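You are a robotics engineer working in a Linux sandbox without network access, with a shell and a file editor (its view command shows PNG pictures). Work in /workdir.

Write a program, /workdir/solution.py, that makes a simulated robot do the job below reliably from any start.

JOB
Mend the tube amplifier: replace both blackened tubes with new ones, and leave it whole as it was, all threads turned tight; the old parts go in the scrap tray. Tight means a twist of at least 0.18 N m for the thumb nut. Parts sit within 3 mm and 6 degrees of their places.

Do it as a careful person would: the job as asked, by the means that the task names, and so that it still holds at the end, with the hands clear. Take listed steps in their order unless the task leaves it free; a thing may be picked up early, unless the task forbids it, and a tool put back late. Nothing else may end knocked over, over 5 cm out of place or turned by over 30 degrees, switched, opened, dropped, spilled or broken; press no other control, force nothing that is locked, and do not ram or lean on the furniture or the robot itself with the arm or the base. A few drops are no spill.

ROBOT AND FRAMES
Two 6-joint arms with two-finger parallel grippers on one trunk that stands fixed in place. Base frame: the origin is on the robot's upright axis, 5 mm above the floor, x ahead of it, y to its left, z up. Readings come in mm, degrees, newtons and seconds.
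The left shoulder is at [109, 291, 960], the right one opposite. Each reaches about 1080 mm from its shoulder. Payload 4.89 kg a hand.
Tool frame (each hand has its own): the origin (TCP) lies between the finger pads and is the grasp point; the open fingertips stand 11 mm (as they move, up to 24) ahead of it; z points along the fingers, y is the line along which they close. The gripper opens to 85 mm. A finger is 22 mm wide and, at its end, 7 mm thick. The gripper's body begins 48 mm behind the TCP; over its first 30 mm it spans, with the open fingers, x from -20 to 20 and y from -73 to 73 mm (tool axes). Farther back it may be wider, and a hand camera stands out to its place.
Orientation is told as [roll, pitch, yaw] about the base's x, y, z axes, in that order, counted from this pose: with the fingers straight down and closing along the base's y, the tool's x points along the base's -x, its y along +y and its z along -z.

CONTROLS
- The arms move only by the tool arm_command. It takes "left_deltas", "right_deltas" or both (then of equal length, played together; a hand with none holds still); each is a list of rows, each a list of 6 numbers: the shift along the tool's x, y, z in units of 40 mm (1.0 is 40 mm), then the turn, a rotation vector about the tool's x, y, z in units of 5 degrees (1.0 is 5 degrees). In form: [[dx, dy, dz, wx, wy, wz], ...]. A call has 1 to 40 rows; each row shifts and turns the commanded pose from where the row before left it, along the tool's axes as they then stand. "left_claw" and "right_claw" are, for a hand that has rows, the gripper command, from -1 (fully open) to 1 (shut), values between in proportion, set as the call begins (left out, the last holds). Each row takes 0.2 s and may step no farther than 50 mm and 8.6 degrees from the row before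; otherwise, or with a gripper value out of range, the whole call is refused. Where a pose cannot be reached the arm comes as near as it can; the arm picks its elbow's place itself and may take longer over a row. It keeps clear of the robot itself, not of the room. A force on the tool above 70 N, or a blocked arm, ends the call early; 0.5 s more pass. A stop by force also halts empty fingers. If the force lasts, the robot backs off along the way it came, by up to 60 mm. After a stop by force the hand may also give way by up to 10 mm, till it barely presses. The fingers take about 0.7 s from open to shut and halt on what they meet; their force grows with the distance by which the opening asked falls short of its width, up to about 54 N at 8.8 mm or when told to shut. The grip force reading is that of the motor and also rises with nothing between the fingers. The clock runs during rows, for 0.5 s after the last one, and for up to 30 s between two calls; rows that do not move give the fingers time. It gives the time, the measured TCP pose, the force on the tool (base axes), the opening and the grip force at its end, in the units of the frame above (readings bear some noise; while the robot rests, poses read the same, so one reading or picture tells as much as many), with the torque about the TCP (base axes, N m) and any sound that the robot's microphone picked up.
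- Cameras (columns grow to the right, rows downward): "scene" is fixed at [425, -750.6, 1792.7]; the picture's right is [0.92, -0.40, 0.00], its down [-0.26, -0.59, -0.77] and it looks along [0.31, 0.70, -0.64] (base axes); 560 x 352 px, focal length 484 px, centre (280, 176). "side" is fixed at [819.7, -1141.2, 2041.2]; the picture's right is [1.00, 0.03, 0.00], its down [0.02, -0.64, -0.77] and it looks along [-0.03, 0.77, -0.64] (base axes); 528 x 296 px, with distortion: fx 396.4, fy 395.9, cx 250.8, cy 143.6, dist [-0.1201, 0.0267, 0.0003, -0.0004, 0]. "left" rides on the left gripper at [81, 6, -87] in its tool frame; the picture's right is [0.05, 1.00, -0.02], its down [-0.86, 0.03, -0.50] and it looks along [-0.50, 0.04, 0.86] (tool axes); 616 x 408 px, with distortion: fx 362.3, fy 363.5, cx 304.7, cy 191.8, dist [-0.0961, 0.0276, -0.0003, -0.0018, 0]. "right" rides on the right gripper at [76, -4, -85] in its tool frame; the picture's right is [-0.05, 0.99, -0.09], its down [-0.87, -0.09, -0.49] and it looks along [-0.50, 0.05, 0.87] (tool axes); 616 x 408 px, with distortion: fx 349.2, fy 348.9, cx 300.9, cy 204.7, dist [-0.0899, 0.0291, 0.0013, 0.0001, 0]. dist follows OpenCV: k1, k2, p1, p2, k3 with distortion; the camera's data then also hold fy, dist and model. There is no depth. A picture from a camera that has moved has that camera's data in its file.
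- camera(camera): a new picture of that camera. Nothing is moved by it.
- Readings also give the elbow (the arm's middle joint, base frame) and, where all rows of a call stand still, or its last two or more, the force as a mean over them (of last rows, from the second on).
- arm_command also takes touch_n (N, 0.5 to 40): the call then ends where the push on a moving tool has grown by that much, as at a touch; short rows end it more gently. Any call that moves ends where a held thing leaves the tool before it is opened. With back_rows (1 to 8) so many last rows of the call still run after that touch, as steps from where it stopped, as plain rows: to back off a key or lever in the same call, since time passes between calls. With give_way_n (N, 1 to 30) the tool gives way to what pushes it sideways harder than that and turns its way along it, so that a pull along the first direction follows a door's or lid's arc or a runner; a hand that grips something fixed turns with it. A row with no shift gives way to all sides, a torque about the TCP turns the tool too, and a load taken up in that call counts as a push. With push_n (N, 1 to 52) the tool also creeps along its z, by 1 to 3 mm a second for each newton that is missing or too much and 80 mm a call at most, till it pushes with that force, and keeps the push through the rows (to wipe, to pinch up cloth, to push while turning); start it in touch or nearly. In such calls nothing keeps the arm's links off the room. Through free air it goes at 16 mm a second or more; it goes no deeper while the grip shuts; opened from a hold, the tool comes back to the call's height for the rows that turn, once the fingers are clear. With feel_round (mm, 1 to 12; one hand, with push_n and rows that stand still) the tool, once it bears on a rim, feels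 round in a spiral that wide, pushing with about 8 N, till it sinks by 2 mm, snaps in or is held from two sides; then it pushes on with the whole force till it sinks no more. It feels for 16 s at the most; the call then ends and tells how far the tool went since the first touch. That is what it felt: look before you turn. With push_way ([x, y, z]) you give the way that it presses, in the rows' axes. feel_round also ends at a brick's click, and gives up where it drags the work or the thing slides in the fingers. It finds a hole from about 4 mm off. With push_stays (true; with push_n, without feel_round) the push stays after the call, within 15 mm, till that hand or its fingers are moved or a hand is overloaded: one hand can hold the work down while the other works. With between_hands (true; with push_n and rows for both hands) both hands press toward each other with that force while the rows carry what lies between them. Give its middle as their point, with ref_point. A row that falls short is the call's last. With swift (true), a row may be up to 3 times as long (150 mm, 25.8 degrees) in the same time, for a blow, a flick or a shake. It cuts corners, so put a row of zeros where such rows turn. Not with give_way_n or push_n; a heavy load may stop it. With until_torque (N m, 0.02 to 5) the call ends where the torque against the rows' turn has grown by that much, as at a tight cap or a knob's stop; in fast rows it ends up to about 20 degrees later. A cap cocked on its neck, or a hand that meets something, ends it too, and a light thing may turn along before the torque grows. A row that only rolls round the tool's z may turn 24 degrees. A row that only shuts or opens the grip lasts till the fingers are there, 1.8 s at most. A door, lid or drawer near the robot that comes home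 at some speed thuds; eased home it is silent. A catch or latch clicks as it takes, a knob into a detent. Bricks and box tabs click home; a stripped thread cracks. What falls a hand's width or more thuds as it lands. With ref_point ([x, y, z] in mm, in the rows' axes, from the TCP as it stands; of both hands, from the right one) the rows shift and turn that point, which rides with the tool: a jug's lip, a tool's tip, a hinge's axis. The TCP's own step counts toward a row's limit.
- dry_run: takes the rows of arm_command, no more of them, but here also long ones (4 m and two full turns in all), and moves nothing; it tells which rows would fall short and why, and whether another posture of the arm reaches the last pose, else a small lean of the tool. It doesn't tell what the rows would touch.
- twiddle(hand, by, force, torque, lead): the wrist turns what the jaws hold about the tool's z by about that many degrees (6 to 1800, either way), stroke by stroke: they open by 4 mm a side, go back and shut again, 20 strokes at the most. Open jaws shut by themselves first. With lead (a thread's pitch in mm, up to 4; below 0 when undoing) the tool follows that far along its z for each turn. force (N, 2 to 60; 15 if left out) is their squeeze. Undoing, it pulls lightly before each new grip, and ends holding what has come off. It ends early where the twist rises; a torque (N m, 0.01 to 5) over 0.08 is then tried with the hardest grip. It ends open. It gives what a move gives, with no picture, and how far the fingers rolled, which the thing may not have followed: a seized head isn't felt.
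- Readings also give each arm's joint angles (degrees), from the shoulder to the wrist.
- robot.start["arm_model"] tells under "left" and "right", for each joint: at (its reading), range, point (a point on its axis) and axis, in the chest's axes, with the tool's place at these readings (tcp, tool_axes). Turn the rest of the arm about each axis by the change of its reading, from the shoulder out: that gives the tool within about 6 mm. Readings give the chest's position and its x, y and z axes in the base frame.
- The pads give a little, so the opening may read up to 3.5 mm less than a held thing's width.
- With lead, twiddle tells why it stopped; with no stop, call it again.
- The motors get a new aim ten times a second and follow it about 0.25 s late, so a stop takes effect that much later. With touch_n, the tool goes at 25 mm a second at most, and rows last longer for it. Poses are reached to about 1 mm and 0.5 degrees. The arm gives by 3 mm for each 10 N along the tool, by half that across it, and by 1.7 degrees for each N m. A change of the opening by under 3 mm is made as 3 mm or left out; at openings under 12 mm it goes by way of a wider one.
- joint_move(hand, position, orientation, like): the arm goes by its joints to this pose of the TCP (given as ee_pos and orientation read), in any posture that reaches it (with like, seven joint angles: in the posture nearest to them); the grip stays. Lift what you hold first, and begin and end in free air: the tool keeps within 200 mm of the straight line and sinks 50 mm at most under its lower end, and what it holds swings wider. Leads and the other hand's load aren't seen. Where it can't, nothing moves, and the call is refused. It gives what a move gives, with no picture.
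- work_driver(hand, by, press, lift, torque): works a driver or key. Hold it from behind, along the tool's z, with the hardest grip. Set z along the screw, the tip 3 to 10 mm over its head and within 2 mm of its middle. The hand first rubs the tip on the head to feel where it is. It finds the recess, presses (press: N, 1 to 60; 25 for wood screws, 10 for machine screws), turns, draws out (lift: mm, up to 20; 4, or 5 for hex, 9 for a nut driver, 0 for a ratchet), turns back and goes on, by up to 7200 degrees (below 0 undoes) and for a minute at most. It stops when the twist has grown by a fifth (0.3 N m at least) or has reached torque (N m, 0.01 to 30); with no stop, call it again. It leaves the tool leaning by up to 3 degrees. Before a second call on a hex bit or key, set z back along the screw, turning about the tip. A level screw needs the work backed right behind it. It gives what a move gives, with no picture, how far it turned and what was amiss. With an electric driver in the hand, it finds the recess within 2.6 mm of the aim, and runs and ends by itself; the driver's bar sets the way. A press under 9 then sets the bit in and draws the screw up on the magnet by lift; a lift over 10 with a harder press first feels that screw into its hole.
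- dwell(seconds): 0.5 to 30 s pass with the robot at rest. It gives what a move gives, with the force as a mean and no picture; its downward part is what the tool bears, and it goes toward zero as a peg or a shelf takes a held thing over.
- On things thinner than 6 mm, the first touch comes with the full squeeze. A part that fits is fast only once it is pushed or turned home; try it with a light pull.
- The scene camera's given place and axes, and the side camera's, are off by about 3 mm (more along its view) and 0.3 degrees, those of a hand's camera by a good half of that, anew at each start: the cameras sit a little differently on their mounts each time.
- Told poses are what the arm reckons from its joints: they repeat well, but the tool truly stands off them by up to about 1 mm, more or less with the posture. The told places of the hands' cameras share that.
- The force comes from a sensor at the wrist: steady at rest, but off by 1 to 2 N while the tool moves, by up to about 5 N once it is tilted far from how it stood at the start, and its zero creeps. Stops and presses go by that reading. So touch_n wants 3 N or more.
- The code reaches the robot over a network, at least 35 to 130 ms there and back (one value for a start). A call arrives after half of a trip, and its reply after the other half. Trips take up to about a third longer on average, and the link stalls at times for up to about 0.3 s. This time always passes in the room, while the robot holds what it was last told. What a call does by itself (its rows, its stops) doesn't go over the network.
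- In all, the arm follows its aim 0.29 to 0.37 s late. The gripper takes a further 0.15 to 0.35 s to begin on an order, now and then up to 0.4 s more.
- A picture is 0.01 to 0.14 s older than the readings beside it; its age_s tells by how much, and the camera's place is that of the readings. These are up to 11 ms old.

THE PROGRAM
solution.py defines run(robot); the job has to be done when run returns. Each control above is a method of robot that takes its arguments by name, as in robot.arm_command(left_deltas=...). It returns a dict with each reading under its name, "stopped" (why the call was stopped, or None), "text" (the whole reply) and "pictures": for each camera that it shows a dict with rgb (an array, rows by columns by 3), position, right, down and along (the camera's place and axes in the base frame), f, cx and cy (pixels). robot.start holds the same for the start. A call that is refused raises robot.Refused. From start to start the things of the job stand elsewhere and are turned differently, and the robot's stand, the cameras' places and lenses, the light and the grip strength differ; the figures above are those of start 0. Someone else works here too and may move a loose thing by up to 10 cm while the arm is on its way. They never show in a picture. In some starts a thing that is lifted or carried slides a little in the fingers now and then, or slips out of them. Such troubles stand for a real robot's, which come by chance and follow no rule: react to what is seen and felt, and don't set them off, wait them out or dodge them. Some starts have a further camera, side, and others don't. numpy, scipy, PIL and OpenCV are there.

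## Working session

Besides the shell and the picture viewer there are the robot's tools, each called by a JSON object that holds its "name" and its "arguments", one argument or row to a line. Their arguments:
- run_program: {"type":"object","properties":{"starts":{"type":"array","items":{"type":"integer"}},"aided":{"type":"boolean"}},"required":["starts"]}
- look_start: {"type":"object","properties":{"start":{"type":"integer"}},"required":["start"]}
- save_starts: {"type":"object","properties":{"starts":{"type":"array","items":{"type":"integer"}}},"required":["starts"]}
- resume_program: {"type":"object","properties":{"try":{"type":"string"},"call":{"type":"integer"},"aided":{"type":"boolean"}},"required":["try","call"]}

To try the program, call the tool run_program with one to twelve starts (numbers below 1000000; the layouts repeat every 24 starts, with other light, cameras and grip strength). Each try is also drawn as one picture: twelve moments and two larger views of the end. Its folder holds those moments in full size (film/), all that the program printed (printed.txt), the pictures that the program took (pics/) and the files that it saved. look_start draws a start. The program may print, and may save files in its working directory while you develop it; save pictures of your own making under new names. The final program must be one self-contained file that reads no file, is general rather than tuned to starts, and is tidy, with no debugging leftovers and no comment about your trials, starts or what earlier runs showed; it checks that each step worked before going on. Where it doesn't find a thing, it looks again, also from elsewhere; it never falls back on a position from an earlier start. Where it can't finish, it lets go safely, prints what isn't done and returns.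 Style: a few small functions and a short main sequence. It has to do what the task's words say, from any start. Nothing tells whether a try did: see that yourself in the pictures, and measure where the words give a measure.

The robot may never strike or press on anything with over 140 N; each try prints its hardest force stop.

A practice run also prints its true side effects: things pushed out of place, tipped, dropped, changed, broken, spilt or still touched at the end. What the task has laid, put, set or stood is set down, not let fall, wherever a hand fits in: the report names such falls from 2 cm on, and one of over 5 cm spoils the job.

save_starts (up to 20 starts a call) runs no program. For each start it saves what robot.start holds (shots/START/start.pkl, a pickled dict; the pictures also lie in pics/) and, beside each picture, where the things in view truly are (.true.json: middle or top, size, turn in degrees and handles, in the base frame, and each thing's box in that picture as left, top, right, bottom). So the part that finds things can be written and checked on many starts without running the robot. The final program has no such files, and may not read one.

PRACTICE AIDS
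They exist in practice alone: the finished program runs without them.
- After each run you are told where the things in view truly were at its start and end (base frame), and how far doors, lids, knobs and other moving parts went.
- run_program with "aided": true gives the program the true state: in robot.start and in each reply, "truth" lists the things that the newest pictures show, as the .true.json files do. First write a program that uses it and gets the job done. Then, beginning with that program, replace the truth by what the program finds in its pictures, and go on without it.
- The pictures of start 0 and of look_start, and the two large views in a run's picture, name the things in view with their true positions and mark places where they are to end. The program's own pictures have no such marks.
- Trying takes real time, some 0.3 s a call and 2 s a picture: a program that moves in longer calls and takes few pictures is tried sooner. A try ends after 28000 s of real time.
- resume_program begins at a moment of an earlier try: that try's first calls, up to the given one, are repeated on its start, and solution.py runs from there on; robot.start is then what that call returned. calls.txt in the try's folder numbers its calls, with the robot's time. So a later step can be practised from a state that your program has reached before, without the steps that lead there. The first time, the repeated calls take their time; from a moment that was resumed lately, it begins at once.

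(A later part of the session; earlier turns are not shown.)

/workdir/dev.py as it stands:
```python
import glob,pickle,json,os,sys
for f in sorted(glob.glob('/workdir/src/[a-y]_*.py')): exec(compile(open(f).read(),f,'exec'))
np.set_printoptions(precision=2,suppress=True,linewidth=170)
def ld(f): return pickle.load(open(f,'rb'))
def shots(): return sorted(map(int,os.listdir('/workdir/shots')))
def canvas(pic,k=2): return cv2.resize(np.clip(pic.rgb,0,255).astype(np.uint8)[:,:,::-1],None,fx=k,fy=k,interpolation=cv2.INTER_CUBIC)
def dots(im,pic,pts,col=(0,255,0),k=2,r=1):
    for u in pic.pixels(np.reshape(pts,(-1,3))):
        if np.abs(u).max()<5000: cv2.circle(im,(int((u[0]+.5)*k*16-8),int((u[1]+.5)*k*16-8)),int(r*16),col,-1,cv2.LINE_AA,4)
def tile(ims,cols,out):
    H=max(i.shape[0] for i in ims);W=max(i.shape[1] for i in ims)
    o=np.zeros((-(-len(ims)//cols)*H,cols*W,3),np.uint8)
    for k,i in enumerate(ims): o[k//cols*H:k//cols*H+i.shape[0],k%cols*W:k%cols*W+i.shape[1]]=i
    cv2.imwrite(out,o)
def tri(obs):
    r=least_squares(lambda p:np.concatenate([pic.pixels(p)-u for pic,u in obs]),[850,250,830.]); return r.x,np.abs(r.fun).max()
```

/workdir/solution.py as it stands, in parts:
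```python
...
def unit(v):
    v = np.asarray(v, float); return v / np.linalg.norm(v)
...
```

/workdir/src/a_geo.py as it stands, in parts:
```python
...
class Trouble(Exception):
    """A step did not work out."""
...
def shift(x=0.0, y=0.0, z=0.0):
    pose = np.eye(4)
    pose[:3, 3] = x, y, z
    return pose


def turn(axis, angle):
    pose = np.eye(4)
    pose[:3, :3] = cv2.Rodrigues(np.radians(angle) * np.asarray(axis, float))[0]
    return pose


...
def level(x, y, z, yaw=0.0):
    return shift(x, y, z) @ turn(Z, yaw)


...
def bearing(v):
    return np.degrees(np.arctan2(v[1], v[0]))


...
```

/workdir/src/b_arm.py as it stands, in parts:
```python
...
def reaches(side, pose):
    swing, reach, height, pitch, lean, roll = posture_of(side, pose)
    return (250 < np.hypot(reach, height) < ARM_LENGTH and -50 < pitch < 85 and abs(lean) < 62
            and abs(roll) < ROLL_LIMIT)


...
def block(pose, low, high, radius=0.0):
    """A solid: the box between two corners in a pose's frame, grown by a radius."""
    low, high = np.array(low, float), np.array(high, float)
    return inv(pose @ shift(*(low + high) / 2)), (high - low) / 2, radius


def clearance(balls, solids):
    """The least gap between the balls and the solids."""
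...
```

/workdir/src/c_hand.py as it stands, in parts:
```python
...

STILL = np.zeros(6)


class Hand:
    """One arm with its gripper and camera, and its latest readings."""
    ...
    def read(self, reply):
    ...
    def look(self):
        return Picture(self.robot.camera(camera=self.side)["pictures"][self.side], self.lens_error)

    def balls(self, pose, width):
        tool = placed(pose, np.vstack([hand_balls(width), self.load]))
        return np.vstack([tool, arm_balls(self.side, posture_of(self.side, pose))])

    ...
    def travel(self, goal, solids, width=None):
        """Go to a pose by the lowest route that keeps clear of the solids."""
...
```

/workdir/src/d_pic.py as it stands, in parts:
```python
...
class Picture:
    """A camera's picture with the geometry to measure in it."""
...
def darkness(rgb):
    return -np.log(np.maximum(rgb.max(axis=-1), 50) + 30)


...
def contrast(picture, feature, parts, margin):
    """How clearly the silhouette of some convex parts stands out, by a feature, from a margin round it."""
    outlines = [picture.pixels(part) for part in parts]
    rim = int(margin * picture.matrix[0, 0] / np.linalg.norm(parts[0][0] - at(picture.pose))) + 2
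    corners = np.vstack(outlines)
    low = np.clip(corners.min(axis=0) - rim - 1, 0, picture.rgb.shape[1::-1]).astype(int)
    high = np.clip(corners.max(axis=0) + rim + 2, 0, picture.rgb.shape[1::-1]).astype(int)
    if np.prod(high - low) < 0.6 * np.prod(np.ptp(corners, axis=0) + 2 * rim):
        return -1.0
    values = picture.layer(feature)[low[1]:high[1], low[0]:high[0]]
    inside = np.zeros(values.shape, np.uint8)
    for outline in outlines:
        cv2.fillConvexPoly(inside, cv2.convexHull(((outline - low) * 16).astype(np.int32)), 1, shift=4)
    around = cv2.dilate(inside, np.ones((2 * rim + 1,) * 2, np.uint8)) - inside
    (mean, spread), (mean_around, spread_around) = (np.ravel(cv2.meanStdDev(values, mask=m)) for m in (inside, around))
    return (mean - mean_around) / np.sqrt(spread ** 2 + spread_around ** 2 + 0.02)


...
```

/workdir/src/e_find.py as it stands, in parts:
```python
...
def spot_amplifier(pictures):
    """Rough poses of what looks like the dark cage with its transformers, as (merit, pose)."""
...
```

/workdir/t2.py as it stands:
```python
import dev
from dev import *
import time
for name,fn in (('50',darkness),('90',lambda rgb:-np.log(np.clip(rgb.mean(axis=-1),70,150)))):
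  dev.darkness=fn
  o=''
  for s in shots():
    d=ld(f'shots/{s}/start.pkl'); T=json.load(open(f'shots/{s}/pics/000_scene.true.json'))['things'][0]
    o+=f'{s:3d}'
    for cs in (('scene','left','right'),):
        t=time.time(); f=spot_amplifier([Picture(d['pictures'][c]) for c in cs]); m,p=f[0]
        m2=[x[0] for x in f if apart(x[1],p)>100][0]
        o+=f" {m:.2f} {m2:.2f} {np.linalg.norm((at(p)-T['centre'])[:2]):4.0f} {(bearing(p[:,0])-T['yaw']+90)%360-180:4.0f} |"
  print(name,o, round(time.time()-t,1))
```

```bash
cd /workdir; python3 - <<'E'
s=open('/workdir/src/d_pic.py').read()
s=s.replace('''    if np.prod(high - low) < 0.6 * np.prod(np.ptp(corners, axis=0) + 2 * rim):
        return -1.0
''','''    share = min(1.0, np.prod(high - low) / np.prod(np.ptp(corners, axis=0) + 2 * rim))
    if share < 0.3:
        return 0.0
''').replace("    return (mean - mean_around) / np.sqrt(","    if not (inside.any() and around.any()):\n        return 0.0\n    return share * (mean - mean_around) / np.sqrt(")
s=s.replace("-np.log(np.maximum(rgb.max(axis=-1), 50) + 30)","-np.log(np.clip(rgb.mean(axis=-1), 60, 170))")
open('/workdir/src/d_pic.py','w').write(s)
s=open('/workdir/src/c_hand.py').read()
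s=s.replace("STILL = np.zeros(6)\n","STILL = np.zeros(6)\nCAMERA, SIGHT = np.array([78.0, 0.0, -86.0]), np.array([-0.37, 0.0, 0.93])    # the line of sight past the fingers\n")
s=s.rstrip('\n')+'''

    def view(self, target, distance, yaw, solids):
        """A picture of a point from about this far off, with the hand leaning no more than its reach needs."""
        across = unit(np.cross(target - at(MIRROR[self.side], ARM_BASE), Z))
        for farther, lean, swerve in product((0, 40, 90, 160), (0, 5, 10, 20, 30, 40), (0, -20, 20)):
            pose = (shift(*target) @ turn(across, lean) @ turn(Z, yaw + swerve) @ FINGERS_DOWN
                    @ shift(*-(CAMERA + (distance + farther) * SIGHT)))
            if reaches(self.side, pose) and clearance(self.balls(pose, 85), solids) > 20:
                self.travel(pose, solids, None if len(self.load) else 85)
                return self.look()
        raise Trouble("the %s camera cannot be brought to %s" % (self.side, np.round(target)))

'''
open('/workdir/src/c_hand.py','w').write(s)
E
sed -i "s/for name,fn in .*/for name,fn in (('a',darkness),):/" t2.py; python3 t2.py
cat > e1.py <<'E'
import pickle
def run(robot):
    L, R = Hand(robot, 'left'), Hand(robot, 'right')
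    amp = spot_amplifier([Picture(p) for p in robot.start['pictures'].values()])[0][1]
    solids = [block(amp, (-2000,-2000,-400), (2000,2000,-75)), block(amp, (-90,-110,-160), (90,180,25))]
    out = {}
    cam = robot.camera
    last = {}
    def camera(camera):
        last['r'] = cam(camera=camera); return last['r']
    class Rb:
        start = robot.start; arm_command = staticmethod(robot.arm_command)
    Rb.camera = staticmethod(camera)
    L.robot = R.robot = Rb
    def shot(tag, h, target, d, yaw):
        try:
            h.view(np.array(target, float), d, yaw, solids)
        except Trouble as e:
            print(tag, e); return
        out[tag] = dict(last['r']['pictures'][h.side], truth=last['r']['truth'], tool=h.pose, side=h.side, t=last['r']['time_s'])
    rest = level(470, 400, 1150) @ FINGERS_DOWN
    R.travel(MIRROR['right'] @ rest @ MIRROR['right'], solids)
    yaw = bearing(amp[:, 0])
    shot('amp', L, at(amp, [0,30,-60]), 340, yaw)
    for k, a in enumerate((0, 90, -90)):
        shot(f'nut{k}', L, at(amp, [0,0,10]), 190, yaw + a)
    shot('park', L, at(amp, [0,280,-155]), 400, yaw)
    shot('wide0', L, at(amp, [20,-220,-155]), 400, yaw)
    shot('wide1', L, at(amp, [20,-220,-155]), 400, yaw - 80)
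    truth = robot.camera(camera='scene')['truth']
    out['truth0'], out['truth1'] = robot.start['truth'], truth
    tubes = [t for t in truth if t['name'] == 'red-based tube']
    if len(tubes) < 2: tubes = [t for t in robot.start['truth'] if t['name'] == 'red-based tube']
    cur = L
    for k, t in enumerate(sorted(tubes, key=lambda t: -t['centre'][1])):
        h = L if t['centre'][1] > 0 else R
        if h is not cur: cur.travel(MIRROR[cur.side] @ rest @ MIRROR[cur.side], solids); cur = h
        b = bearing(np.array(t['centre']) - at(MIRROR[h.side], ARM_BASE))
        shot(f'tube{k}a', h, t['centre'], 230, b - 70)
        shot(f'tube{k}b', h, t['centre'], 230, b + 70)
    pickle.dump(out, open('survey.pkl', 'wb'))
E
cat src/*.py e1.py > solution.py
```

```text
a   0 3.90 1.62    9   -2 |  1 3.08 1.40    7   -3 |  2 2.91 1.43    7   -2 |  4 5.48 1.12    6    0 |  5 3.97 0.90    4   -1 |  6 4.37 1.02    8   -2 |  9 3.94 1.23    8    0 | 10 3.70 1.09    1   -1 | 11 3.84 1.54    9   -2 | 12 3.80 1.04   12    0 | 13 2.26 1.48   13   -1 | 14 2.01 1.12    4 -180 | 15 3.01 1.12    4   -1 | 16 4.76 1.21    4    0 | 17 3.88 1.15    3   -1 | 18 5.07 1.17    9    0 | 19 2.31 1.12    5  177 | 24 3.39 1.09    3   -2 | 26 3.12 1.42    3   -1 | 35 3.00 1.33   10   -2 | 37 3.00 1.13    8   -2 | 38 3.58 0.94    8    0 | 2.2
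```

{"name": "run_program", "arguments": {
  "starts": [1,2,5,6,13,14],
  "aided": true
}}

```text
start 1: the program crashed; ended at 10 s after 3 calls; force stops 0; side effects: none; picture: runs/009_start1/film.png
truly, at the start (base frame, mm): tube cage middle [771.0, 392.0, 846.0], turned -102.0 degrees; red-based tube middle [891.0, 345.0, 761.0], turned -103.0 degrees; red-based tube middle [884.0, 3.0, 753.0], turned -75.0 degrees; thumb nut middle [784.0, 449.0, 905.0], turned -57.0 degrees; thumb nut middle [758.0, 335.0, 905.0], turned -27.0 degrees; blackened tube middle [776.0, 417.0, 839.0], turned -102.0 degrees; blackened tube middle [765.0, 367.0, 839.0], turned -102.0 degrees; scrap tray top [713.0, 212.0, 750.0], turned -103.0 degrees; amplifier chassis middle [774.0, 430.0, 827.0], turned -102.0 degrees
truly, at the end (base frame, mm): tube cage middle [771.0, 392.0, 846.0], turned -102.0 degrees; red-based tube middle [891.0, 345.0, 761.0], turned -102.0 degrees; red-based tube middle [884.0, 3.0, 753.0], turned -75.0 degrees; thumb nut middle [784.0, 449.0, 905.0], turned -57.0 degrees; thumb nut middle [758.0, 335.0, 905.0], turned -27.0 degrees; blackened tube middle [776.0, 417.0, 839.0], turned -102.0 degrees; blackened tube middle [765.0, 367.0, 839.0], turned -102.0 degrees; scrap tray top [713.0, 212.0, 750.0], turned -103.0 degrees; amplifier chassis middle [774.0, 430.0, 827.0], turned -102.0 degrees; repair board middle [765.0, 421.0, 749.0], turned -88.0 degrees; scrap tray middle [713.0, 212.0, 761.0], turned -103.0 degrees
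Traceback (most recent call last):
  File "solution.py", line 462, in run
    shot('amp', L, at(amp, [0,30,-60]), 340, yaw)
    ~~~~^^^^^^^^^^^^^^^^^^^^^^^^^^^^^^^^^^^^^^^^^
  File "solution.py", line 458, in shot
    out[tag] = dict(last['r']['pictures'][h.side], truth=last['r']['truth'], tool=h.pose, side=h.side, t=last['r']['time_s'])
                                                                                                         ~~~~~~~~~^^^^^^^^^^
KeyError: 'time_s'

start 2: the program crashed; ended at 9 s after 3 calls; force stops 0; side effects: none; picture: runs/009_start2/film.png
truly, at the start (base frame, mm): tube cage middle [855.0, 86.0, 844.0], turned -113.0 degrees; red-based tube middle [1068.0, -90.0, 752.0], turned -1.0 degrees; red-based tube middle [924.0, -142.0, 760.0], turned 90.0 degrees; thumb nut middle [878.0, 139.0, 901.0], turned -162.0 degrees; thumb nut middle [832.0, 33.0, 901.0], turned -112.0 degrees; blackened tube middle [865.0, 109.0, 837.0], turned -113.0 degrees; blackened tube middle [845.0, 63.0, 837.0], turned -113.0 degrees; scrap tray top [767.0, -170.0, 749.0], turned -126.0 degrees; amplifier chassis middle [865.0, 122.0, 825.0], turned -113.0 degrees
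truly, at the end (base frame, mm): tube cage middle [855.0, 86.0, 844.0], turned -113.0 degrees; red-based tube middle [1068.0, -90.0, 752.0], turned -1.0 degrees; red-based tube middle [924.0, -142.0, 760.0], turned 93.0 degrees; thumb nut middle [878.0, 139.0, 901.0], turned -162.0 degrees; thumb nut middle [832.0, 33.0, 901.0], turned -112.0 degrees; blackened tube middle [865.0, 109.0, 837.0], turned -113.0 degrees; blackened tube middle [845.0, 63.0, 837.0], turned -113.0 degrees; scrap tray top [767.0, -170.0, 749.0], turned -126.0 degrees; amplifier chassis middle [865.0, 122.0, 825.0], turned -113.0 degrees; repair board middle [857.0, 108.0, 748.0], turned -100.0 degrees; scrap tray middle [767.0, -170.0, 760.0], turned -126.0 degrees
Traceback (most recent call last):
  File "solution.py", line 462, in run
    shot('amp', L, at(amp, [0,30,-60]), 340, yaw)
    ~~~~^^^^^^^^^^^^^^^^^^^^^^^^^^^^^^^^^^^^^^^^^
  File "solution.py", line 458, in shot
    out[tag] = dict(last['r']['pictures'][h.side], truth=last['r']['truth'], tool=h.pose, side=h.side, t=last['r']['time_s'])
                                                                                                         ~~~~~~~~~^^^^^^^^^^
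KeyError: 'time_s'

start 5: the program crashed; ended at 10 s after 3 calls; force stops 0; side effects: none; picture: runs/009_start5/film.png
truly, at the start (base frame, mm): tube cage middle [759.0, 245.0, 854.0], turned -89.0 degrees; red-based tube middle [813.0, 127.0, 766.0], turned -157.0 degrees; red-based tube middle [797.0, -65.0, 757.0], turned -177.0 degrees; thumb nut middle [757.0, 306.0, 916.0], turned -143.0 degrees; thumb nut middle [760.0, 184.0, 915.0], turned -22.0 degrees; blackened tube middle [758.0, 272.0, 847.0], turned -89.0 degrees; blackened tube middle [759.0, 219.0, 847.0], turned -89.0 degrees; scrap tray top [692.0, 67.0, 754.0], turned -94.0 degrees
truly, at the end (base frame, mm): tube cage middle [759.0, 245.0, 854.0], turned -89.0 degrees; red-based tube middle [813.0, 127.0, 766.0], turned -157.0 degrees; red-based tube middle [797.0, -65.0, 757.0], turned -177.0 degrees; thumb nut middle [757.0, 306.0, 916.0], turned -143.0 degrees; thumb nut middle [760.0, 184.0, 915.0], turned -22.0 degrees; blackened tube middle [758.0, 272.0, 847.0], turned -89.0 degrees; blackened tube middle [759.0, 219.0, 847.0], turned -89.0 degrees; scrap tray top [692.0, 67.0, 754.0], turned -94.0 degrees; amplifier chassis middle [752.0, 284.0, 834.0], turned -89.0 degrees; repair board middle [752.0, 284.0, 753.0], turned -90.0 degrees; scrap tray middle [692.0, 67.0, 765.0], turned -94.0 degrees
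Traceback (most recent call last):
  File "solution.py", line 462, in run
    shot('amp', L, at(amp, [0,30,-60]), 340, yaw)
    ~~~~^^^^^^^^^^^^^^^^^^^^^^^^^^^^^^^^^^^^^^^^^
  File "solution.py", line 458, in shot
    out[tag] = dict(last['r']['pictures'][h.side], truth=last['r']['truth'], tool=h.pose, side=h.side, t=last['r']['time_s'])
                                                                                                         ~~~~~~~~~^^^^^^^^^^
KeyError: 'time_s'

start 6: the program crashed; ended at 11 s after 3 calls; force stops 0; side effects: none; picture: runs/009_start6/film.png
truly, at the start (base frame, mm): tube cage middle [706.0, 427.0, 851.0], turned -79.0 degrees; red-based tube middle [863.0, 295.0, 762.0], turned -4.0 degrees; red-based tube middle [831.0, 121.0, 760.0], turned -85.0 degrees; thumb nut middle [695.0, 486.0, 910.0], turned 131.0 degrees; thumb nut middle [717.0, 368.0, 911.0], turned 47.0 degrees; blackened tube middle [701.0, 452.0, 844.0], turned -79.0 degrees; blackened tube middle [711.0, 401.0, 844.0], turned -79.0 degrees; scrap tray top [674.0, 207.0, 753.0], turned 52.0 degrees
truly, at the end (base frame, mm): tube cage middle [706.0, 427.0, 851.0], turned -79.0 degrees; red-based tube middle [863.0, 295.0, 762.0], turned -4.0 degrees; red-based tube middle [831.0, 121.0, 760.0], turned -85.0 degrees; thumb nut middle [695.0, 486.0, 910.0], turned 131.0 degrees; thumb nut middle [717.0, 368.0, 911.0], turned 47.0 degrees; blackened tube middle [701.0, 452.0, 844.0], turned -79.0 degrees; blackened tube middle [711.0, 401.0, 844.0], turned -79.0 degrees; scrap tray top [674.0, 207.0, 753.0], turned 52.0 degrees; amplifier chassis middle [693.0, 464.0, 832.0], turned -79.0 degrees; repair board middle [674.0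, 440.0, 752.0], turned -76.0 degrees; scrap tray middle [674.0, 207.0, 764.0], turned 52.0 degrees
Traceback (most recent call last):
  File "solution.py", line 462, in run
    shot('amp', L, at(amp, [0,30,-60]), 340, yaw)
    ~~~~^^^^^^^^^^^^^^^^^^^^^^^^^^^^^^^^^^^^^^^^^
  File "solution.py", line 458, in shot
    out[tag] = dict(last['r']['pictures'][h.side], truth=last['r']['truth'], tool=h.pose, side=h.side, t=last['r']['time_s'])
                                                                                                         ~~~~~~~~~^^^^^^^^^^
KeyError: 'time_s'

start 13: the program crashed; ended at 10 s after 3 calls; force stops 0; side effects: none; picture: runs/009_start13/film.png
truly, at the start (base frame, mm): tube cage middle [509.0, 738.0, 840.0], turned -45.0 degrees; red-based tube middle [580.0, 632.0, 755.0], turned 159.0 degrees; red-based tube middle [741.0, 718.0, 747.0], turned -99.0 degrees; thumb nut middle [469.0, 779.0, 896.0], turned 120.0 degrees; thumb nut middle [550.0, 697.0, 896.0], turned -45.0 degrees; blackened tube middle [492.0, 756.0, 832.0], turned -45.0 degrees; blackened tube middle [527.0, 720.0, 832.0], turned -45.0 degrees; scrap tray top [614.0, 511.0, 745.0], turned -125.0 degrees; amplifier chassis middle [479.0, 761.0, 821.0], turned -45.0 degrees; scrap tray middle [614.0, 511.0, 757.0], turned -125.0 degrees
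truly, at the end (base frame, mm): tube cage middle [509.0, 738.0, 840.0], turned -45.0 degrees; red-based tube middle [580.0, 632.0, 755.0], turned 159.0 degrees; red-based tube middle [741.0, 718.0, 747.0], turned -99.0 degrees; thumb nut middle [469.0, 779.0, 896.0], turned 120.0 degrees; thumb nut middle [550.0, 697.0, 896.0], turned -45.0 degrees; blackened tube middle [492.0, 756.0, 832.0], turned -45.0 degrees; blackened tube middle [527.0, 720.0, 832.0], turned -45.0 degrees; scrap tray top [614.0, 511.0, 745.0], turned -125.0 degrees; amplifier chassis middle [479.0, 761.0, 821.0], turned -45.0 degrees; repair board middle [453.0, 753.0, 743.0], turned -50.0 degrees; scrap tray middle [614.0, 511.0, 757.0], turned -125.0 degrees
Traceback (most recent call last):
  File "solution.py", line 462, in run
    shot('amp', L, at(amp, [0,30,-60]), 340, yaw)
    ~~~~^^^^^^^^^^^^^^^^^^^^^^^^^^^^^^^^^^^^^^^^^
  File "solution.py", line 458, in shot
    out[tag] = dict(last['r']['pictures'][h.side], truth=last['r']['truth'], tool=h.pose, side=h.side, t=last['r']['time_s'])
                                                                                                         ~~~~~~~~~^^^^^^^^^^
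KeyError: 'time_s'

start 14: the program crashed; ended at 10 s after 3 calls; force stops 0; side effects: none; picture: runs/009_start14/film.png
truly, at the start (base frame, mm): tube cage middle [828.0, 338.0, 860.0], turned -105.0 degrees; red-based tube middle [1084.0, 324.0, 762.0], turned 3.0 degrees; red-based tube middle [866.0, 69.0, 771.0], turned 19.0 degrees; thumb nut middle [844.0, 397.0, 920.0], turned -28.0 degrees; thumb nut middle [812.0, 279.0, 920.0], turned -144.0 degrees; blackened tube middle [835.0, 363.0, 852.0], turned -105.0 degrees; blackened tube middle [821.0, 312.0, 852.0], turned -105.0 degrees; scrap tray top [743.0, 180.0, 759.0], turned -104.0 degrees; teal band t-shirt middle [742.0, -235.0, 778.0], its own corners (two of the hem, then the upper outer ends) [[663.0, -231.0, 748.0], [736.0, -230.0, 748.0], [781.0, -338.0, 747.0], [696.0, -152.0, 747.0]], the middle of its top edge [823.0, -266.0, 751.0], 20% lying open
truly, at the end (base frame, mm): tube cage middle [828.0, 338.0, 860.0], turned -105.0 degrees; red-based tube middle [1084.0, 324.0, 762.0], turned 3.0 degrees; red-based tube middle [866.0, 72.0, 770.0], turned 82.0 degrees; thumb nut middle [844.0, 397.0, 920.0], turned -28.0 degrees; thumb nut middle [812.0, 279.0, 920.0], turned -144.0 degrees; blackened tube middle [835.0, 363.0, 852.0], turned -105.0 degrees; blackened tube middle [821.0, 312.0, 852.0], turned -105.0 degrees; scrap tray top [743.0, 180.0, 759.0], turned -104.0 degrees; amplifier chassis middle [833.0, 377.0, 839.0], turned -105.0 degrees; repair board middle [821.0, 391.0, 758.0], turned -96.0 degrees; scrap tray middle [743.0, 180.0, 770.0], turned -104.0 degrees
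Traceback (most recent call last):
  File "solution.py", line 462, in run
    shot('amp', L, at(amp, [0,30,-60]), 340, yaw)
    ~~~~^^^^^^^^^^^^^^^^^^^^^^^^^^^^^^^^^^^^^^^^^
  File "solution.py", line 458, in shot
    out[tag] = dict(last['r']['pictures'][h.side], truth=last['r']['truth'], tool=h.pose, side=h.side, t=last['r']['time_s'])
                                                                                                         ~~~~~~~~~^^^^^^^^^^
KeyError: 'time_s'
```

```bash
cd /workdir; ls runs; cp e1.py survey_exp.py
```

```text
002_start0
003_start0
004_start0
005_start0
006_start0
008_start0
009_start1
009_start13
009_start14
009_start2
009_start5
009_start6
```

```bash
cd /workdir; sed -i "s/, t=last\['r'\]\['time_s'\]//" survey_exp.py; cat src/*.py survey_exp.py > solution.py
```

```text
(no output)
```

{"name": "run_program", "arguments": {
  "starts": [1,2,4,5,6,9,11,13,14,17,18,19],
  "aided": true
}}

```text
start 1: the program ran to its end; ended at 48 s after 24 calls; force stops 0; side effects: none; picture: runs/010_start1/film.png
truly, at the start (base frame, mm): tube cage middle [771.0, 392.0, 846.0], turned -102.0 degrees; red-based tube middle [891.0, 345.0, 761.0], turned -103.0 degrees; red-based tube middle [884.0, 3.0, 753.0], turned -75.0 degrees; thumb nut middle [784.0, 449.0, 905.0], turned -57.0 degrees; thumb nut middle [758.0, 335.0, 905.0], turned -27.0 degrees; blackened tube middle [776.0, 417.0, 839.0], turned -102.0 degrees; blackened tube middle [765.0, 367.0, 839.0], turned -102.0 degrees; scrap tray top [713.0, 212.0, 750.0], turned -103.0 degrees; amplifier chassis middle [774.0, 430.0, 827.0], turned -102.0 degrees
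truly, at the end (base frame, mm): tube cage middle [771.0, 392.0, 846.0], turned -102.0 degrees; red-based tube middle [891.0, 345.0, 761.0], turned -102.0 degrees; red-based tube middle [884.0, 3.0, 753.0], turned -75.0 degrees; thumb nut middle [758.0, 335.0, 905.0], turned -27.0 degrees; scrap tray top [713.0, 212.0, 750.0], turned -103.0 degrees; teal band t-shirt middle [778.0, -209.0, 769.0], its own corners (two of the hem, then the upper outer ends) [[699.0, -217.0, 739.0], [771.0, -206.0, 739.0], [831.0, -306.0, 739.0], [720.0, -135.0, 739.0]], the middle of its top edge [862.0, -229.0, 743.0], 20% lying open; scrap tray middle [713.0, 212.0, 761.0], turned -103.0 degrees; folded teal t-shirt middle [1024.0, -252.0, 769.0], turned -86.0 degrees; folded teal t-shirt middle [1023.0, -249.0, 748.0], turned -89.0 degrees; repair board middle [765.0, 421.0, 749.0], turned -88.0 degrees

start 2: the program ran to its end; ended at 54 s after 25 calls; force stops 0; side effects: none; picture: runs/010_start2/film.png
truly, at the start (base frame, mm): tube cage middle [855.0, 86.0, 844.0], turned -113.0 degrees; red-based tube middle [1068.0, -90.0, 752.0], turned -1.0 degrees; red-based tube middle [924.0, -142.0, 760.0], turned 90.0 degrees; thumb nut middle [878.0, 139.0, 901.0], turned -162.0 degrees; thumb nut middle [832.0, 33.0, 901.0], turned -112.0 degrees; blackened tube middle [865.0, 109.0, 837.0], turned -113.0 degrees; blackened tube middle [845.0, 63.0, 837.0], turned -113.0 degrees; scrap tray top [767.0, -170.0, 749.0], turned -126.0 degrees; amplifier chassis middle [865.0, 122.0, 825.0], turned -113.0 degrees
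truly, at the end (base frame, mm): tube cage middle [855.0, 86.0, 844.0], turned -113.0 degrees; red-based tube middle [1068.0, -90.0, 752.0], turned -1.0 degrees; red-based tube middle [924.0, -142.0, 760.0], turned 93.0 degrees; thumb nut middle [878.0, 139.0, 901.0], turned -162.0 degrees; thumb nut middle [832.0, 33.0, 901.0], turned -112.0 degrees; scrap tray top [767.0, -170.0, 749.0], turned -126.0 degrees; scrap tray middle [767.0, -170.0, 760.0], turned -126.0 degrees; repair board middle [857.0, 108.0, 748.0], turned -100.0 degrees; amplifier chassis middle [865.0, 122.0, 825.0], turned -113.0 degrees; teal band t-shirt middle [736.0, -511.0, 769.0], its own corners (two of the hem, then the upper outer ends) [[657.0, -502.0, 739.0], [730.0, -506.0, 738.0], [767.0, -617.0, 738.0], [696.0, -426.0, 738.0]], the middle of its top edge [815.0, -548.0, 742.0], 20% lying open; amplifier leaflet middle [1306.0, 70.0, 870.0], turned -102.0 degrees

start 4: the program ran to its end; ended at 54 s after 25 calls; force stops 0; side effects: none; picture: runs/010_start4/film.png
truly, at the start (base frame, mm): tube cage middle [870.0, 170.0, 852.0], turned -75.0 degrees; red-based tube middle [942.0, -53.0, 761.0], turned 175.0 degrees; red-based tube middle [927.0, -146.0, 761.0], turned -125.0 degrees; thumb nut middle [855.0, 230.0, 912.0], turned 122.0 degrees; thumb nut middle [886.0, 110.0, 912.0], turned -75.0 degrees; blackened tube middle [863.0, 196.0, 844.0], turned -75.0 degrees; blackened tube middle [877.0, 144.0, 844.0], turned -75.0 degrees; scrap tray top [773.0, -60.0, 749.0], turned -66.0 degrees
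truly, at the end (base frame, mm): tube cage middle [870.0, 170.0, 852.0], turned -75.0 degrees; red-based tube middle [939.0, -52.0, 761.0], turned 170.0 degrees; red-based tube middle [925.0, -146.0, 761.0], turned -164.0 degrees; thumb nut middle [855.0, 230.0, 912.0], turned 122.0 degrees; thumb nut middle [886.0, 110.0, 912.0], turned -75.0 degrees; blackened tube middle [863.0, 196.0, 844.0], turned -75.0 degrees; blackened tube middle [877.0, 144.0, 844.0], turned -75.0 degrees; scrap tray top [773.0, -60.0, 749.0], turned -66.0 degrees; scrap tray middle [773.0, -60.0, 760.0], turned -66.0 degrees; teal band t-shirt middle [783.0, -447.0, 768.0], its own corners (two of the hem, then the upper outer ends) [[703.0, -446.0, 738.0], [776.0, -443.0, 738.0], [825.0, -549.0, 738.0], [733.0, -367.0, 738.0]], the middle of its top edge [865.0, -475.0, 742.0], 20% lying open; repair board middle [838.0, 181.0, 748.0], turned -94.0 degrees; folded teal t-shirt middle [1023.0, -516.0, 768.0], turned -93.0 degrees; folded teal t-shirt middle [1022.0, -513.0, 747.0], turned -95.0 degrees; amplifier chassis middle [854.0, 207.0, 831.0], turned -75.0 degrees

start 5: the program ran to its end; ended at 50 s after 25 calls; force stops 0; side effects: none; picture: runs/010_start5/film.png
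truly, at the start (base frame, mm): tube cage middle [759.0, 245.0, 854.0], turned -89.0 degrees; red-based tube middle [813.0, 127.0, 766.0], turned -157.0 degrees; red-based tube middle [797.0, -65.0, 757.0], turned -177.0 degrees; thumb nut middle [757.0, 306.0, 916.0], turned -143.0 degrees; thumb nut middle [760.0, 184.0, 915.0], turned -22.0 degrees; blackened tube middle [758.0, 272.0, 847.0], turned -89.0 degrees; blackened tube middle [759.0, 219.0, 847.0], turned -89.0 degrees; scrap tray top [692.0, 67.0, 754.0], turned -94.0 degrees
truly, at the end (base frame, mm): tube cage middle [759.0, 245.0, 854.0], turned -89.0 degrees; red-based tube middle [813.0, 127.0, 766.0], turned -157.0 degrees; red-based tube middle [797.0, -65.0, 757.0], turned -177.0 degrees; thumb nut middle [757.0, 306.0, 916.0], turned -143.0 degrees; thumb nut middle [760.0, 184.0, 915.0], turned -22.0 degrees; blackened tube middle [758.0, 272.0, 847.0], turned -89.0 degrees; blackened tube middle [759.0, 219.0, 847.0], turned -89.0 degrees; scrap tray top [692.0, 67.0, 754.0], turned -94.0 degrees; scrap tray middle [692.0, 67.0, 765.0], turned -94.0 degrees; teal band t-shirt middle [744.0, -347.0, 773.0], its own corners (two of the hem, then the upper outer ends) [[664.0, -352.0, 743.0], [737.0, -343.0, 743.0], [793.0, -445.0, 742.0], [688.0, -270.0, 742.0]], the middle of its top edge [827.0, -369.0, 746.0], 20% lying open; repair board middle [752.0, 284.0, 753.0], turned -90.0 degrees; amplifier chassis middle [752.0, 284.0, 834.0], turned -89.0 degrees; folded teal t-shirt middle [987.0, -395.0, 751.0], turned -91.0 degrees; folded teal t-shirt middle [989.0, -398.0, 773.0], turned -88.0 degrees

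start 6: the program ran to its end; ended at 50 s after 24 calls; force stops 0; side effects: none; picture: runs/010_start6/film.png
truly, at the start (base frame, mm): tube cage middle [706.0, 427.0, 851.0], turned -79.0 degrees; red-based tube middle [863.0, 295.0, 762.0], turned -4.0 degrees; red-based tube middle [831.0, 121.0, 760.0], turned -85.0 degrees; thumb nut middle [695.0, 486.0, 910.0], turned 131.0 degrees; thumb nut middle [717.0, 368.0, 911.0], turned 47.0 degrees; blackened tube middle [701.0, 452.0, 844.0], turned -79.0 degrees; blackened tube middle [711.0, 401.0, 844.0], turned -79.0 degrees; scrap tray top [674.0, 207.0, 753.0], turned 52.0 degrees
truly, at the end (base frame, mm): tube cage middle [706.0, 427.0, 851.0], turned -79.0 degrees; red-based tube middle [863.0, 295.0, 762.0], turned -4.0 degrees; red-based tube middle [831.0, 121.0, 760.0], turned -85.0 degrees; thumb nut middle [695.0, 486.0, 910.0], turned 131.0 degrees; thumb nut middle [717.0, 368.0, 911.0], turned 47.0 degrees; scrap tray top [674.0, 207.0, 753.0], turned 52.0 degrees; scrap tray middle [674.0, 207.0, 764.0], turned 52.0 degrees; teal band t-shirt middle [820.0, -174.0, 772.0], its own corners (two of the hem, then the upper outer ends) [[744.0, -198.0, 742.0], [812.0, -172.0, 742.0], [892.0, -257.0, 742.0], [748.0, -113.0, 742.0]], the middle of its top edge [907.0, -175.0, 746.0], 20% lying open; repair board middle [674.0, 440.0, 752.0], turned -76.0 degrees; folded teal t-shirt middle [1068.0, -161.0, 751.0], turned -77.0 degrees; folded teal t-shirt middle [1070.0, -164.0, 772.0], turned -74.0 degrees; amplifier chassis middle [693.0, 464.0, 832.0], turned -79.0 degrees

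start 9: the program ran to its end; ended at 49 s after 25 calls; force stops 0; side effects: none; picture: runs/010_start9/film.png
truly, at the start (base frame, mm): tube cage middle [818.0, 255.0, 845.0], turned -88.0 degrees; red-based tube middle [929.0, 50.0, 756.0], turned 23.0 degrees; red-based tube middle [854.0, -33.0, 755.0], turned -160.0 degrees; thumb nut middle [816.0, 316.0, 905.0], turned -110.0 degrees; thumb nut middle [820.0, 195.0, 904.0], turned -88.0 degrees; blackened tube middle [817.0, 282.0, 837.0], turned -88.0 degrees; blackened tube middle [819.0, 229.0, 837.0], turned -88.0 degrees; scrap tray top [761.0, 29.0, 745.0], turned 161.0 degrees
truly, at the end (base frame, mm): tube cage middle [818.0, 255.0, 845.0], turned -88.0 degrees; red-based tube middle [929.0, 50.0, 756.0], turned 23.0 degrees; red-based tube middle [854.0, -33.0, 755.0], turned -160.0 degrees; thumb nut middle [816.0, 316.0, 905.0], turned -110.0 degrees; thumb nut middle [820.0, 195.0, 904.0], turned -88.0 degrees; scrap tray top [761.0, 29.0, 745.0], turned 161.0 degrees; scrap tray middle [761.0, 29.0, 756.0], turned 161.0 degrees; teal band t-shirt middle [828.0, -350.0, 764.0], its own corners (two of the hem, then the upper outer ends) [[750.0, -360.0, 734.0], [821.0, -346.0, 734.0], [884.0, -445.0, 733.0], [768.0, -277.0, 733.0]], the middle of its top edge [913.0, -366.0, 737.0], 20% lying open; repair board middle [795.0, 280.0, 744.0], turned -86.0 degrees; amplifier chassis middle [811.0, 294.0, 825.0], turned -88.0 degrees; folded teal t-shirt middle [1074.0, -381.0, 742.0], turned -87.0 degrees; folded teal t-shirt middle [1076.0, -385.0, 764.0], turned -85.0 degrees

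start 11: the program ran to its end; ended at 53 s after 25 calls; force stops 0; side effects: none; picture: runs/010_start11/film.png
truly, at the start (base frame, mm): tube cage middle [873.0, 80.0, 846.0], turned -94.0 degrees; red-based tube middle [838.0, -93.0, 789.0], turned -13.0 degrees; red-based tube middle [842.0, -223.0, 754.0], turned 174.0 degrees; thumb nut middle [877.0, 138.0, 903.0], turned 77.0 degrees; thumb nut middle [870.0, 23.0, 903.0], turned 143.0 degrees; blackened tube middle [875.0, 105.0, 839.0], turned -94.0 degrees; blackened tube middle [872.0, 55.0, 839.0], turned -94.0 degrees; scrap tray top [751.0, -98.0, 752.0], turned 80.0 degrees
truly, at the end (base frame, mm): tube cage middle [873.0, 80.0, 846.0], turned -94.0 degrees; red-based tube middle [838.0, -93.0, 789.0], turned -13.0 degrees; red-based tube middle [842.0, -223.0, 754.0], turned 174.0 degrees; thumb nut middle [877.0, 138.0, 903.0], turned 77.0 degrees; thumb nut middle [870.0, 23.0, 903.0], turned 143.0 degrees; blackened tube middle [875.0, 105.0, 839.0], turned -94.0 degrees; blackened tube middle [872.0, 55.0, 839.0], turned -94.0 degrees; scrap tray top [751.0, -98.0, 752.0], turned 80.0 degrees; scrap tray middle [751.0, -98.0, 763.0], turned 80.0 degrees; teal band t-shirt middle [755.0, -491.0, 771.0], its own corners (two of the hem, then the upper outer ends) [[675.0, -487.0, 741.0], [748.0, -486.0, 741.0], [792.0, -594.0, 741.0], [709.0, -408.0, 741.0]], the middle of its top edge [835.0, -523.0, 744.0], 20% lying open; amplifier chassis middle [870.0, 118.0, 827.0], turned -94.0 degrees; repair board middle [837.0, 134.0, 750.0], turned -96.0 degrees; folded teal t-shirt middle [991.0, -567.0, 749.0], turned -98.0 degrees; folded teal t-shirt middle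 [992.0, -570.0, 771.0], turned -95.0 degrees

start 13: the program ran to its end; ended at 47 s after 24 calls; force stops 0; side effects: none; picture: runs/010_start13/film.png
truly, at the start (base frame, mm): tube cage middle [509.0, 738.0, 840.0], turned -45.0 degrees; red-based tube middle [580.0, 632.0, 755.0], turned 159.0 degrees; red-based tube middle [741.0, 718.0, 747.0], turned -99.0 degrees; thumb nut middle [469.0, 779.0, 896.0], turned 120.0 degrees; thumb nut middle [550.0, 697.0, 896.0], turned -45.0 degrees; blackened tube middle [492.0, 756.0, 832.0], turned -45.0 degrees; blackened tube middle [527.0, 720.0, 832.0], turned -45.0 degrees; scrap tray top [614.0, 511.0, 745.0], turned -125.0 degrees; amplifier chassis middle [479.0, 761.0, 821.0], turned -45.0 degrees; scrap tray middle [614.0, 511.0, 757.0], turned -125.0 degrees
truly, at the end (base frame, mm): tube cage middle [509.0, 738.0, 840.0], turned -45.0 degrees; red-based tube middle [580.0, 632.0, 755.0], turned 159.0 degrees; red-based tube middle [741.0, 718.0, 747.0], turned -99.0 degrees; thumb nut middle [469.0, 779.0, 896.0], turned 120.0 degrees; thumb nut middle [550.0, 697.0, 896.0], turned -45.0 degrees; blackened tube middle [492.0, 756.0, 832.0], turned -45.0 degrees; blackened tube middle [527.0, 720.0, 832.0], turned -45.0 degrees; scrap tray top [614.0, 511.0, 745.0], turned -125.0 degrees; scrap tray middle [614.0, 511.0, 757.0], turned -125.0 degrees; amplifier chassis middle [479.0, 761.0, 821.0], turned -45.0 degrees; repair board middle [453.0, 753.0, 743.0], turned -50.0 degrees

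start 14: the program ran to its end; ended at 48 s after 24 calls; force stops 0; side effects: none; picture: runs/010_start14/film.png
truly, at the start (base frame, mm): tube cage middle [828.0, 338.0, 860.0], turned -105.0 degrees; red-based tube middle [1084.0, 324.0, 762.0], turned 3.0 degrees; red-based tube middle [866.0, 69.0, 771.0], turned 19.0 degrees; thumb nut middle [844.0, 397.0, 920.0], turned -28.0 degrees; thumb nut middle [812.0, 279.0, 920.0], turned -144.0 degrees; blackened tube middle [835.0, 363.0, 852.0], turned -105.0 degrees; blackened tube middle [821.0, 312.0, 852.0], turned -105.0 degrees; scrap tray top [743.0, 180.0, 759.0], turned -104.0 degrees; teal band t-shirt middle [742.0, -235.0, 778.0], its own corners (two of the hem, then the upper outer ends) [[663.0, -231.0, 748.0], [736.0, -230.0, 748.0], [781.0, -338.0, 747.0], [696.0, -152.0, 747.0]], the middle of its top edge [823.0, -266.0, 751.0], 20% lying open
truly, at the end (base frame, mm): tube cage middle [828.0, 338.0, 860.0], turned -105.0 degrees; red-based tube middle [1084.0, 324.0, 762.0], turned 3.0 degrees; red-based tube middle [866.0, 72.0, 770.0], turned 82.0 degrees; thumb nut middle [844.0, 397.0, 920.0], turned -28.0 degrees; thumb nut middle [812.0, 279.0, 920.0], turned -144.0 degrees; scrap tray top [743.0, 180.0, 759.0], turned -104.0 degrees; scrap tray middle [743.0, 180.0, 770.0], turned -104.0 degrees; amplifier chassis middle [833.0, 377.0, 839.0], turned -105.0 degrees; teal band t-shirt middle [742.0, -235.0, 778.0], its own corners (two of the hem, then the upper outer ends) [[663.0, -231.0, 748.0], [736.0, -230.0, 748.0], [781.0, -338.0, 747.0], [696.0, -152.0, 747.0]], the middle of its top edge [823.0, -266.0, 751.0], 20% lying open; repair board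 middle [821.0, 391.0, 758.0], turned -96.0 degrees; folded teal t-shirt middle [979.0, -309.0, 756.0], turned -97.0 degrees; folded teal t-shirt middle [980.0, -313.0, 777.0], turned -95.0 degrees

start 17: the program ran to its end; ended at 54 s after 25 calls; force stops 0; side effects: none; picture: runs/010_start17/film.png
truly, at the start (base frame, mm): tube cage middle [812.0, 112.0, 849.0], turned -94.0 degrees; red-based tube middle [905.0, -22.0, 761.0], turned 54.0 degrees; red-based tube middle [853.0, -129.0, 765.0], turned 176.0 degrees; thumb nut middle [816.0, 169.0, 906.0], turned -94.0 degrees; thumb nut middle [808.0, 54.0, 906.0], turned -94.0 degrees; blackened tube middle [814.0, 137.0, 842.0], turned -94.0 degrees; blackened tube middle [810.0, 87.0, 842.0], turned -94.0 degrees; scrap tray top [689.0, -54.0, 754.0], turned 101.0 degrees; scrap tray middle [689.0, -54.0, 765.0], turned 101.0 degrees
truly, at the end (base frame, mm): tube cage middle [812.0, 112.0, 849.0], turned -94.0 degrees; red-based tube middle [905.0, -22.0, 761.0], turned 54.0 degrees; red-based tube middle [853.0, -129.0, 765.0], turned 176.0 degrees; thumb nut middle [816.0, 169.0, 906.0], turned -94.0 degrees; thumb nut middle [808.0, 54.0, 906.0], turned -94.0 degrees; blackened tube middle [810.0, 87.0, 842.0], turned -94.0 degrees; scrap tray top [689.0, -54.0, 754.0], turned 101.0 degrees; scrap tray middle [689.0, -54.0, 765.0], turned 101.0 degrees; amplifier chassis middle [809.0, 149.0, 830.0], turned -94.0 degrees; repair board middle [777.0, 159.0, 753.0], turned -98.0 degrees; amplifier leaflet middle [1177.0, -13.0, 875.0], turned -106.0 degrees; teal band t-shirt middle [673.0, -463.0, 774.0], its own corners (two of the hem, then the upper outer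 ends) [[594.0, -456.0, 744.0], [667.0, -458.0, 744.0], [708.0, -568.0, 743.0], [630.0, -379.0, 743.0]], the middle of its top edge [753.0, -498.0, 747.0], 20% lying open; folded teal t-shirt middle [907.0, -547.0, 752.0], turned -100.0 degrees; folded teal t-shirt middle [908.0, -550.0, 773.0], turned -97.0 degrees

start 18: the program ran to its end; ended at 53 s after 25 calls; force stops 0; side effects: none; picture: runs/010_start18/film.png
truly, at the start (base frame, mm): tube cage middle [814.0, 118.0, 856.0], turned -110.0 degrees; red-based tube middle [928.0, -58.0, 768.0], turned -102.0 degrees; red-based tube middle [829.0, -193.0, 763.0], turned -151.0 degrees; thumb nut middle [833.0, 172.0, 912.0], turned -110.0 degrees; thumb nut middle [795.0, 63.0, 913.0], turned 144.0 degrees; blackened tube middle [822.0, 142.0, 849.0], turned -110.0 degrees; blackened tube middle [805.0, 94.0, 849.0], turned -110.0 degrees; scrap tray top [723.0, -29.0, 761.0], turned 83.0 degrees; teal band t-shirt middle [673.0, -438.0, 781.0], its own corners (two of the hem, then the upper outer ends) [[595.0, -426.0, 750.0], [667.0, -433.0, 750.0], [701.0, -545.0, 750.0], [636.0, -352.0, 750.0]], the middle of its top edge [750.0, -478.0, 754.0], 20% lying open; scrap tray middle [723.0, -29.0, 771.0], turned 83.0 degrees
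truly, at the end (base frame, mm): tube cage middle [814.0, 118.0, 856.0], turned -110.0 degrees; red-based tube middle [928.0, -58.0, 768.0], turned -102.0 degrees; red-based tube middle [829.0, -193.0, 763.0], turned -151.0 degrees; thumb nut middle [833.0, 172.0, 912.0], turned -110.0 degrees; thumb nut middle [795.0, 63.0, 913.0], turned 144.0 degrees; blackened tube middle [822.0, 142.0, 849.0], turned -110.0 degrees; blackened tube middle [805.0, 94.0, 849.0], turned -110.0 degrees; scrap tray top [723.0, -29.0, 761.0], turned 83.0 degrees; scrap tray middle [723.0, -29.0, 771.0], turned 83.0 degrees; teal band t-shirt middle [673.0, -438.0, 781.0], its own corners (two of the hem, then the upper outer ends) [[595.0, -426.0, 750.0], [667.0, -433.0, 750.0], [701.0, -545.0, 750.0], [636.0, -352.0, 750.0]], the middle of its top edge [750.0, -478.0, 754.0], 20% lying open; folded teal t-shirt middle [901.0, -537.0, 759.0], turned -103.0 degrees; folded teal t-shirt middle [902.0, -541.0, 780.0], turned -101.0 degrees; amplifier chassis middle [821.0, 155.0, 837.0], turned -110.0 degrees; repair board middle [817.0, 176.0, 760.0], turned -102.0 degrees

start 19: the program ran to its end; ended at 52 s after 25 calls; force stops 0; side effects: none; picture: runs/010_start19/film.png
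truly, at the start (base frame, mm): tube cage middle [739.0, 363.0, 842.0], turned -63.0 degrees; red-based tube middle [926.0, 261.0, 747.0], turned 103.0 degrees; red-based tube middle [843.0, -6.0, 748.0], turned -97.0 degrees; thumb nut middle [712.0, 415.0, 900.0], turned -63.0 degrees; thumb nut middle [766.0, 310.0, 901.0], turned 152.0 degrees; blackened tube middle [727.0, 385.0, 835.0], turned -63.0 degrees; blackened tube middle [750.0, 340.0, 835.0], turned -63.0 degrees; scrap tray top [733.0, 154.0, 746.0], turned 25.0 degrees; amplifier chassis middle [716.0, 394.0, 823.0], turned -63.0 degrees; scrap tray middle [733.0, 154.0, 757.0], turned 25.0 degrees; repair board middle [715.0, 403.0, 744.0], turned -75.0 degrees
truly, at the end (base frame, mm): tube cage middle [739.0, 363.0, 842.0], turned -63.0 degrees; red-based tube middle [926.0, 261.0, 747.0], turned 103.0 degrees; red-based tube middle [843.0, -6.0, 748.0], turned -97.0 degrees; thumb nut middle [712.0, 415.0, 900.0], turned -63.0 degrees; thumb nut middle [766.0, 310.0, 901.0], turned 152.0 degrees; scrap tray top [733.0, 154.0, 746.0], turned 25.0 degrees; teal band t-shirt middle [863.0, -210.0, 765.0], its own corners (two of the hem, then the upper outer ends) [[788.0, -234.0, 734.0], [856.0, -208.0, 734.0], [936.0, -293.0, 734.0], [791.0, -149.0, 734.0]], the middle of its top edge [950.0, -210.0, 738.0], 20% lying open; scrap tray middle [733.0, 154.0, 757.0], turned 25.0 degrees; folded teal t-shirt middle [1111.0, -196.0, 743.0], turned -77.0 degrees; folded teal t-shirt middle [1113.0, -199.0, 764.0], turned -74.0 degrees; amplifier chassis middle [716.0, 394.0, 823.0], turned -63.0 degrees; repair board middle [715.0, 403.0, 744.0], turned -75.0 degrees
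```

```bash
cd /workdir; cat >> dev.py <<'E'
def surveys(): return {int(f.split('start')[1].split('/')[0]):ld(f) for f in sorted(glob.glob('/workdir/runs/*/survey.pkl'),key=lambda f:int(f.split('start')[1].split('/')[0]))}
def label(im,t): cv2.putText(im,str(t),(3,16),0,0.55,(0,255,0),2); return im
E
python3 -c "
from dev import *
S=surveys()
tile([label(cv2.resize(d['wide0']['rgb'][:,:,::-1],None,fx=.7,fy=.7,interpolation=cv2.INTER_AREA),s) for s,d in S.items()],4,'v/a.png')
"
```

```text
(no output)
```

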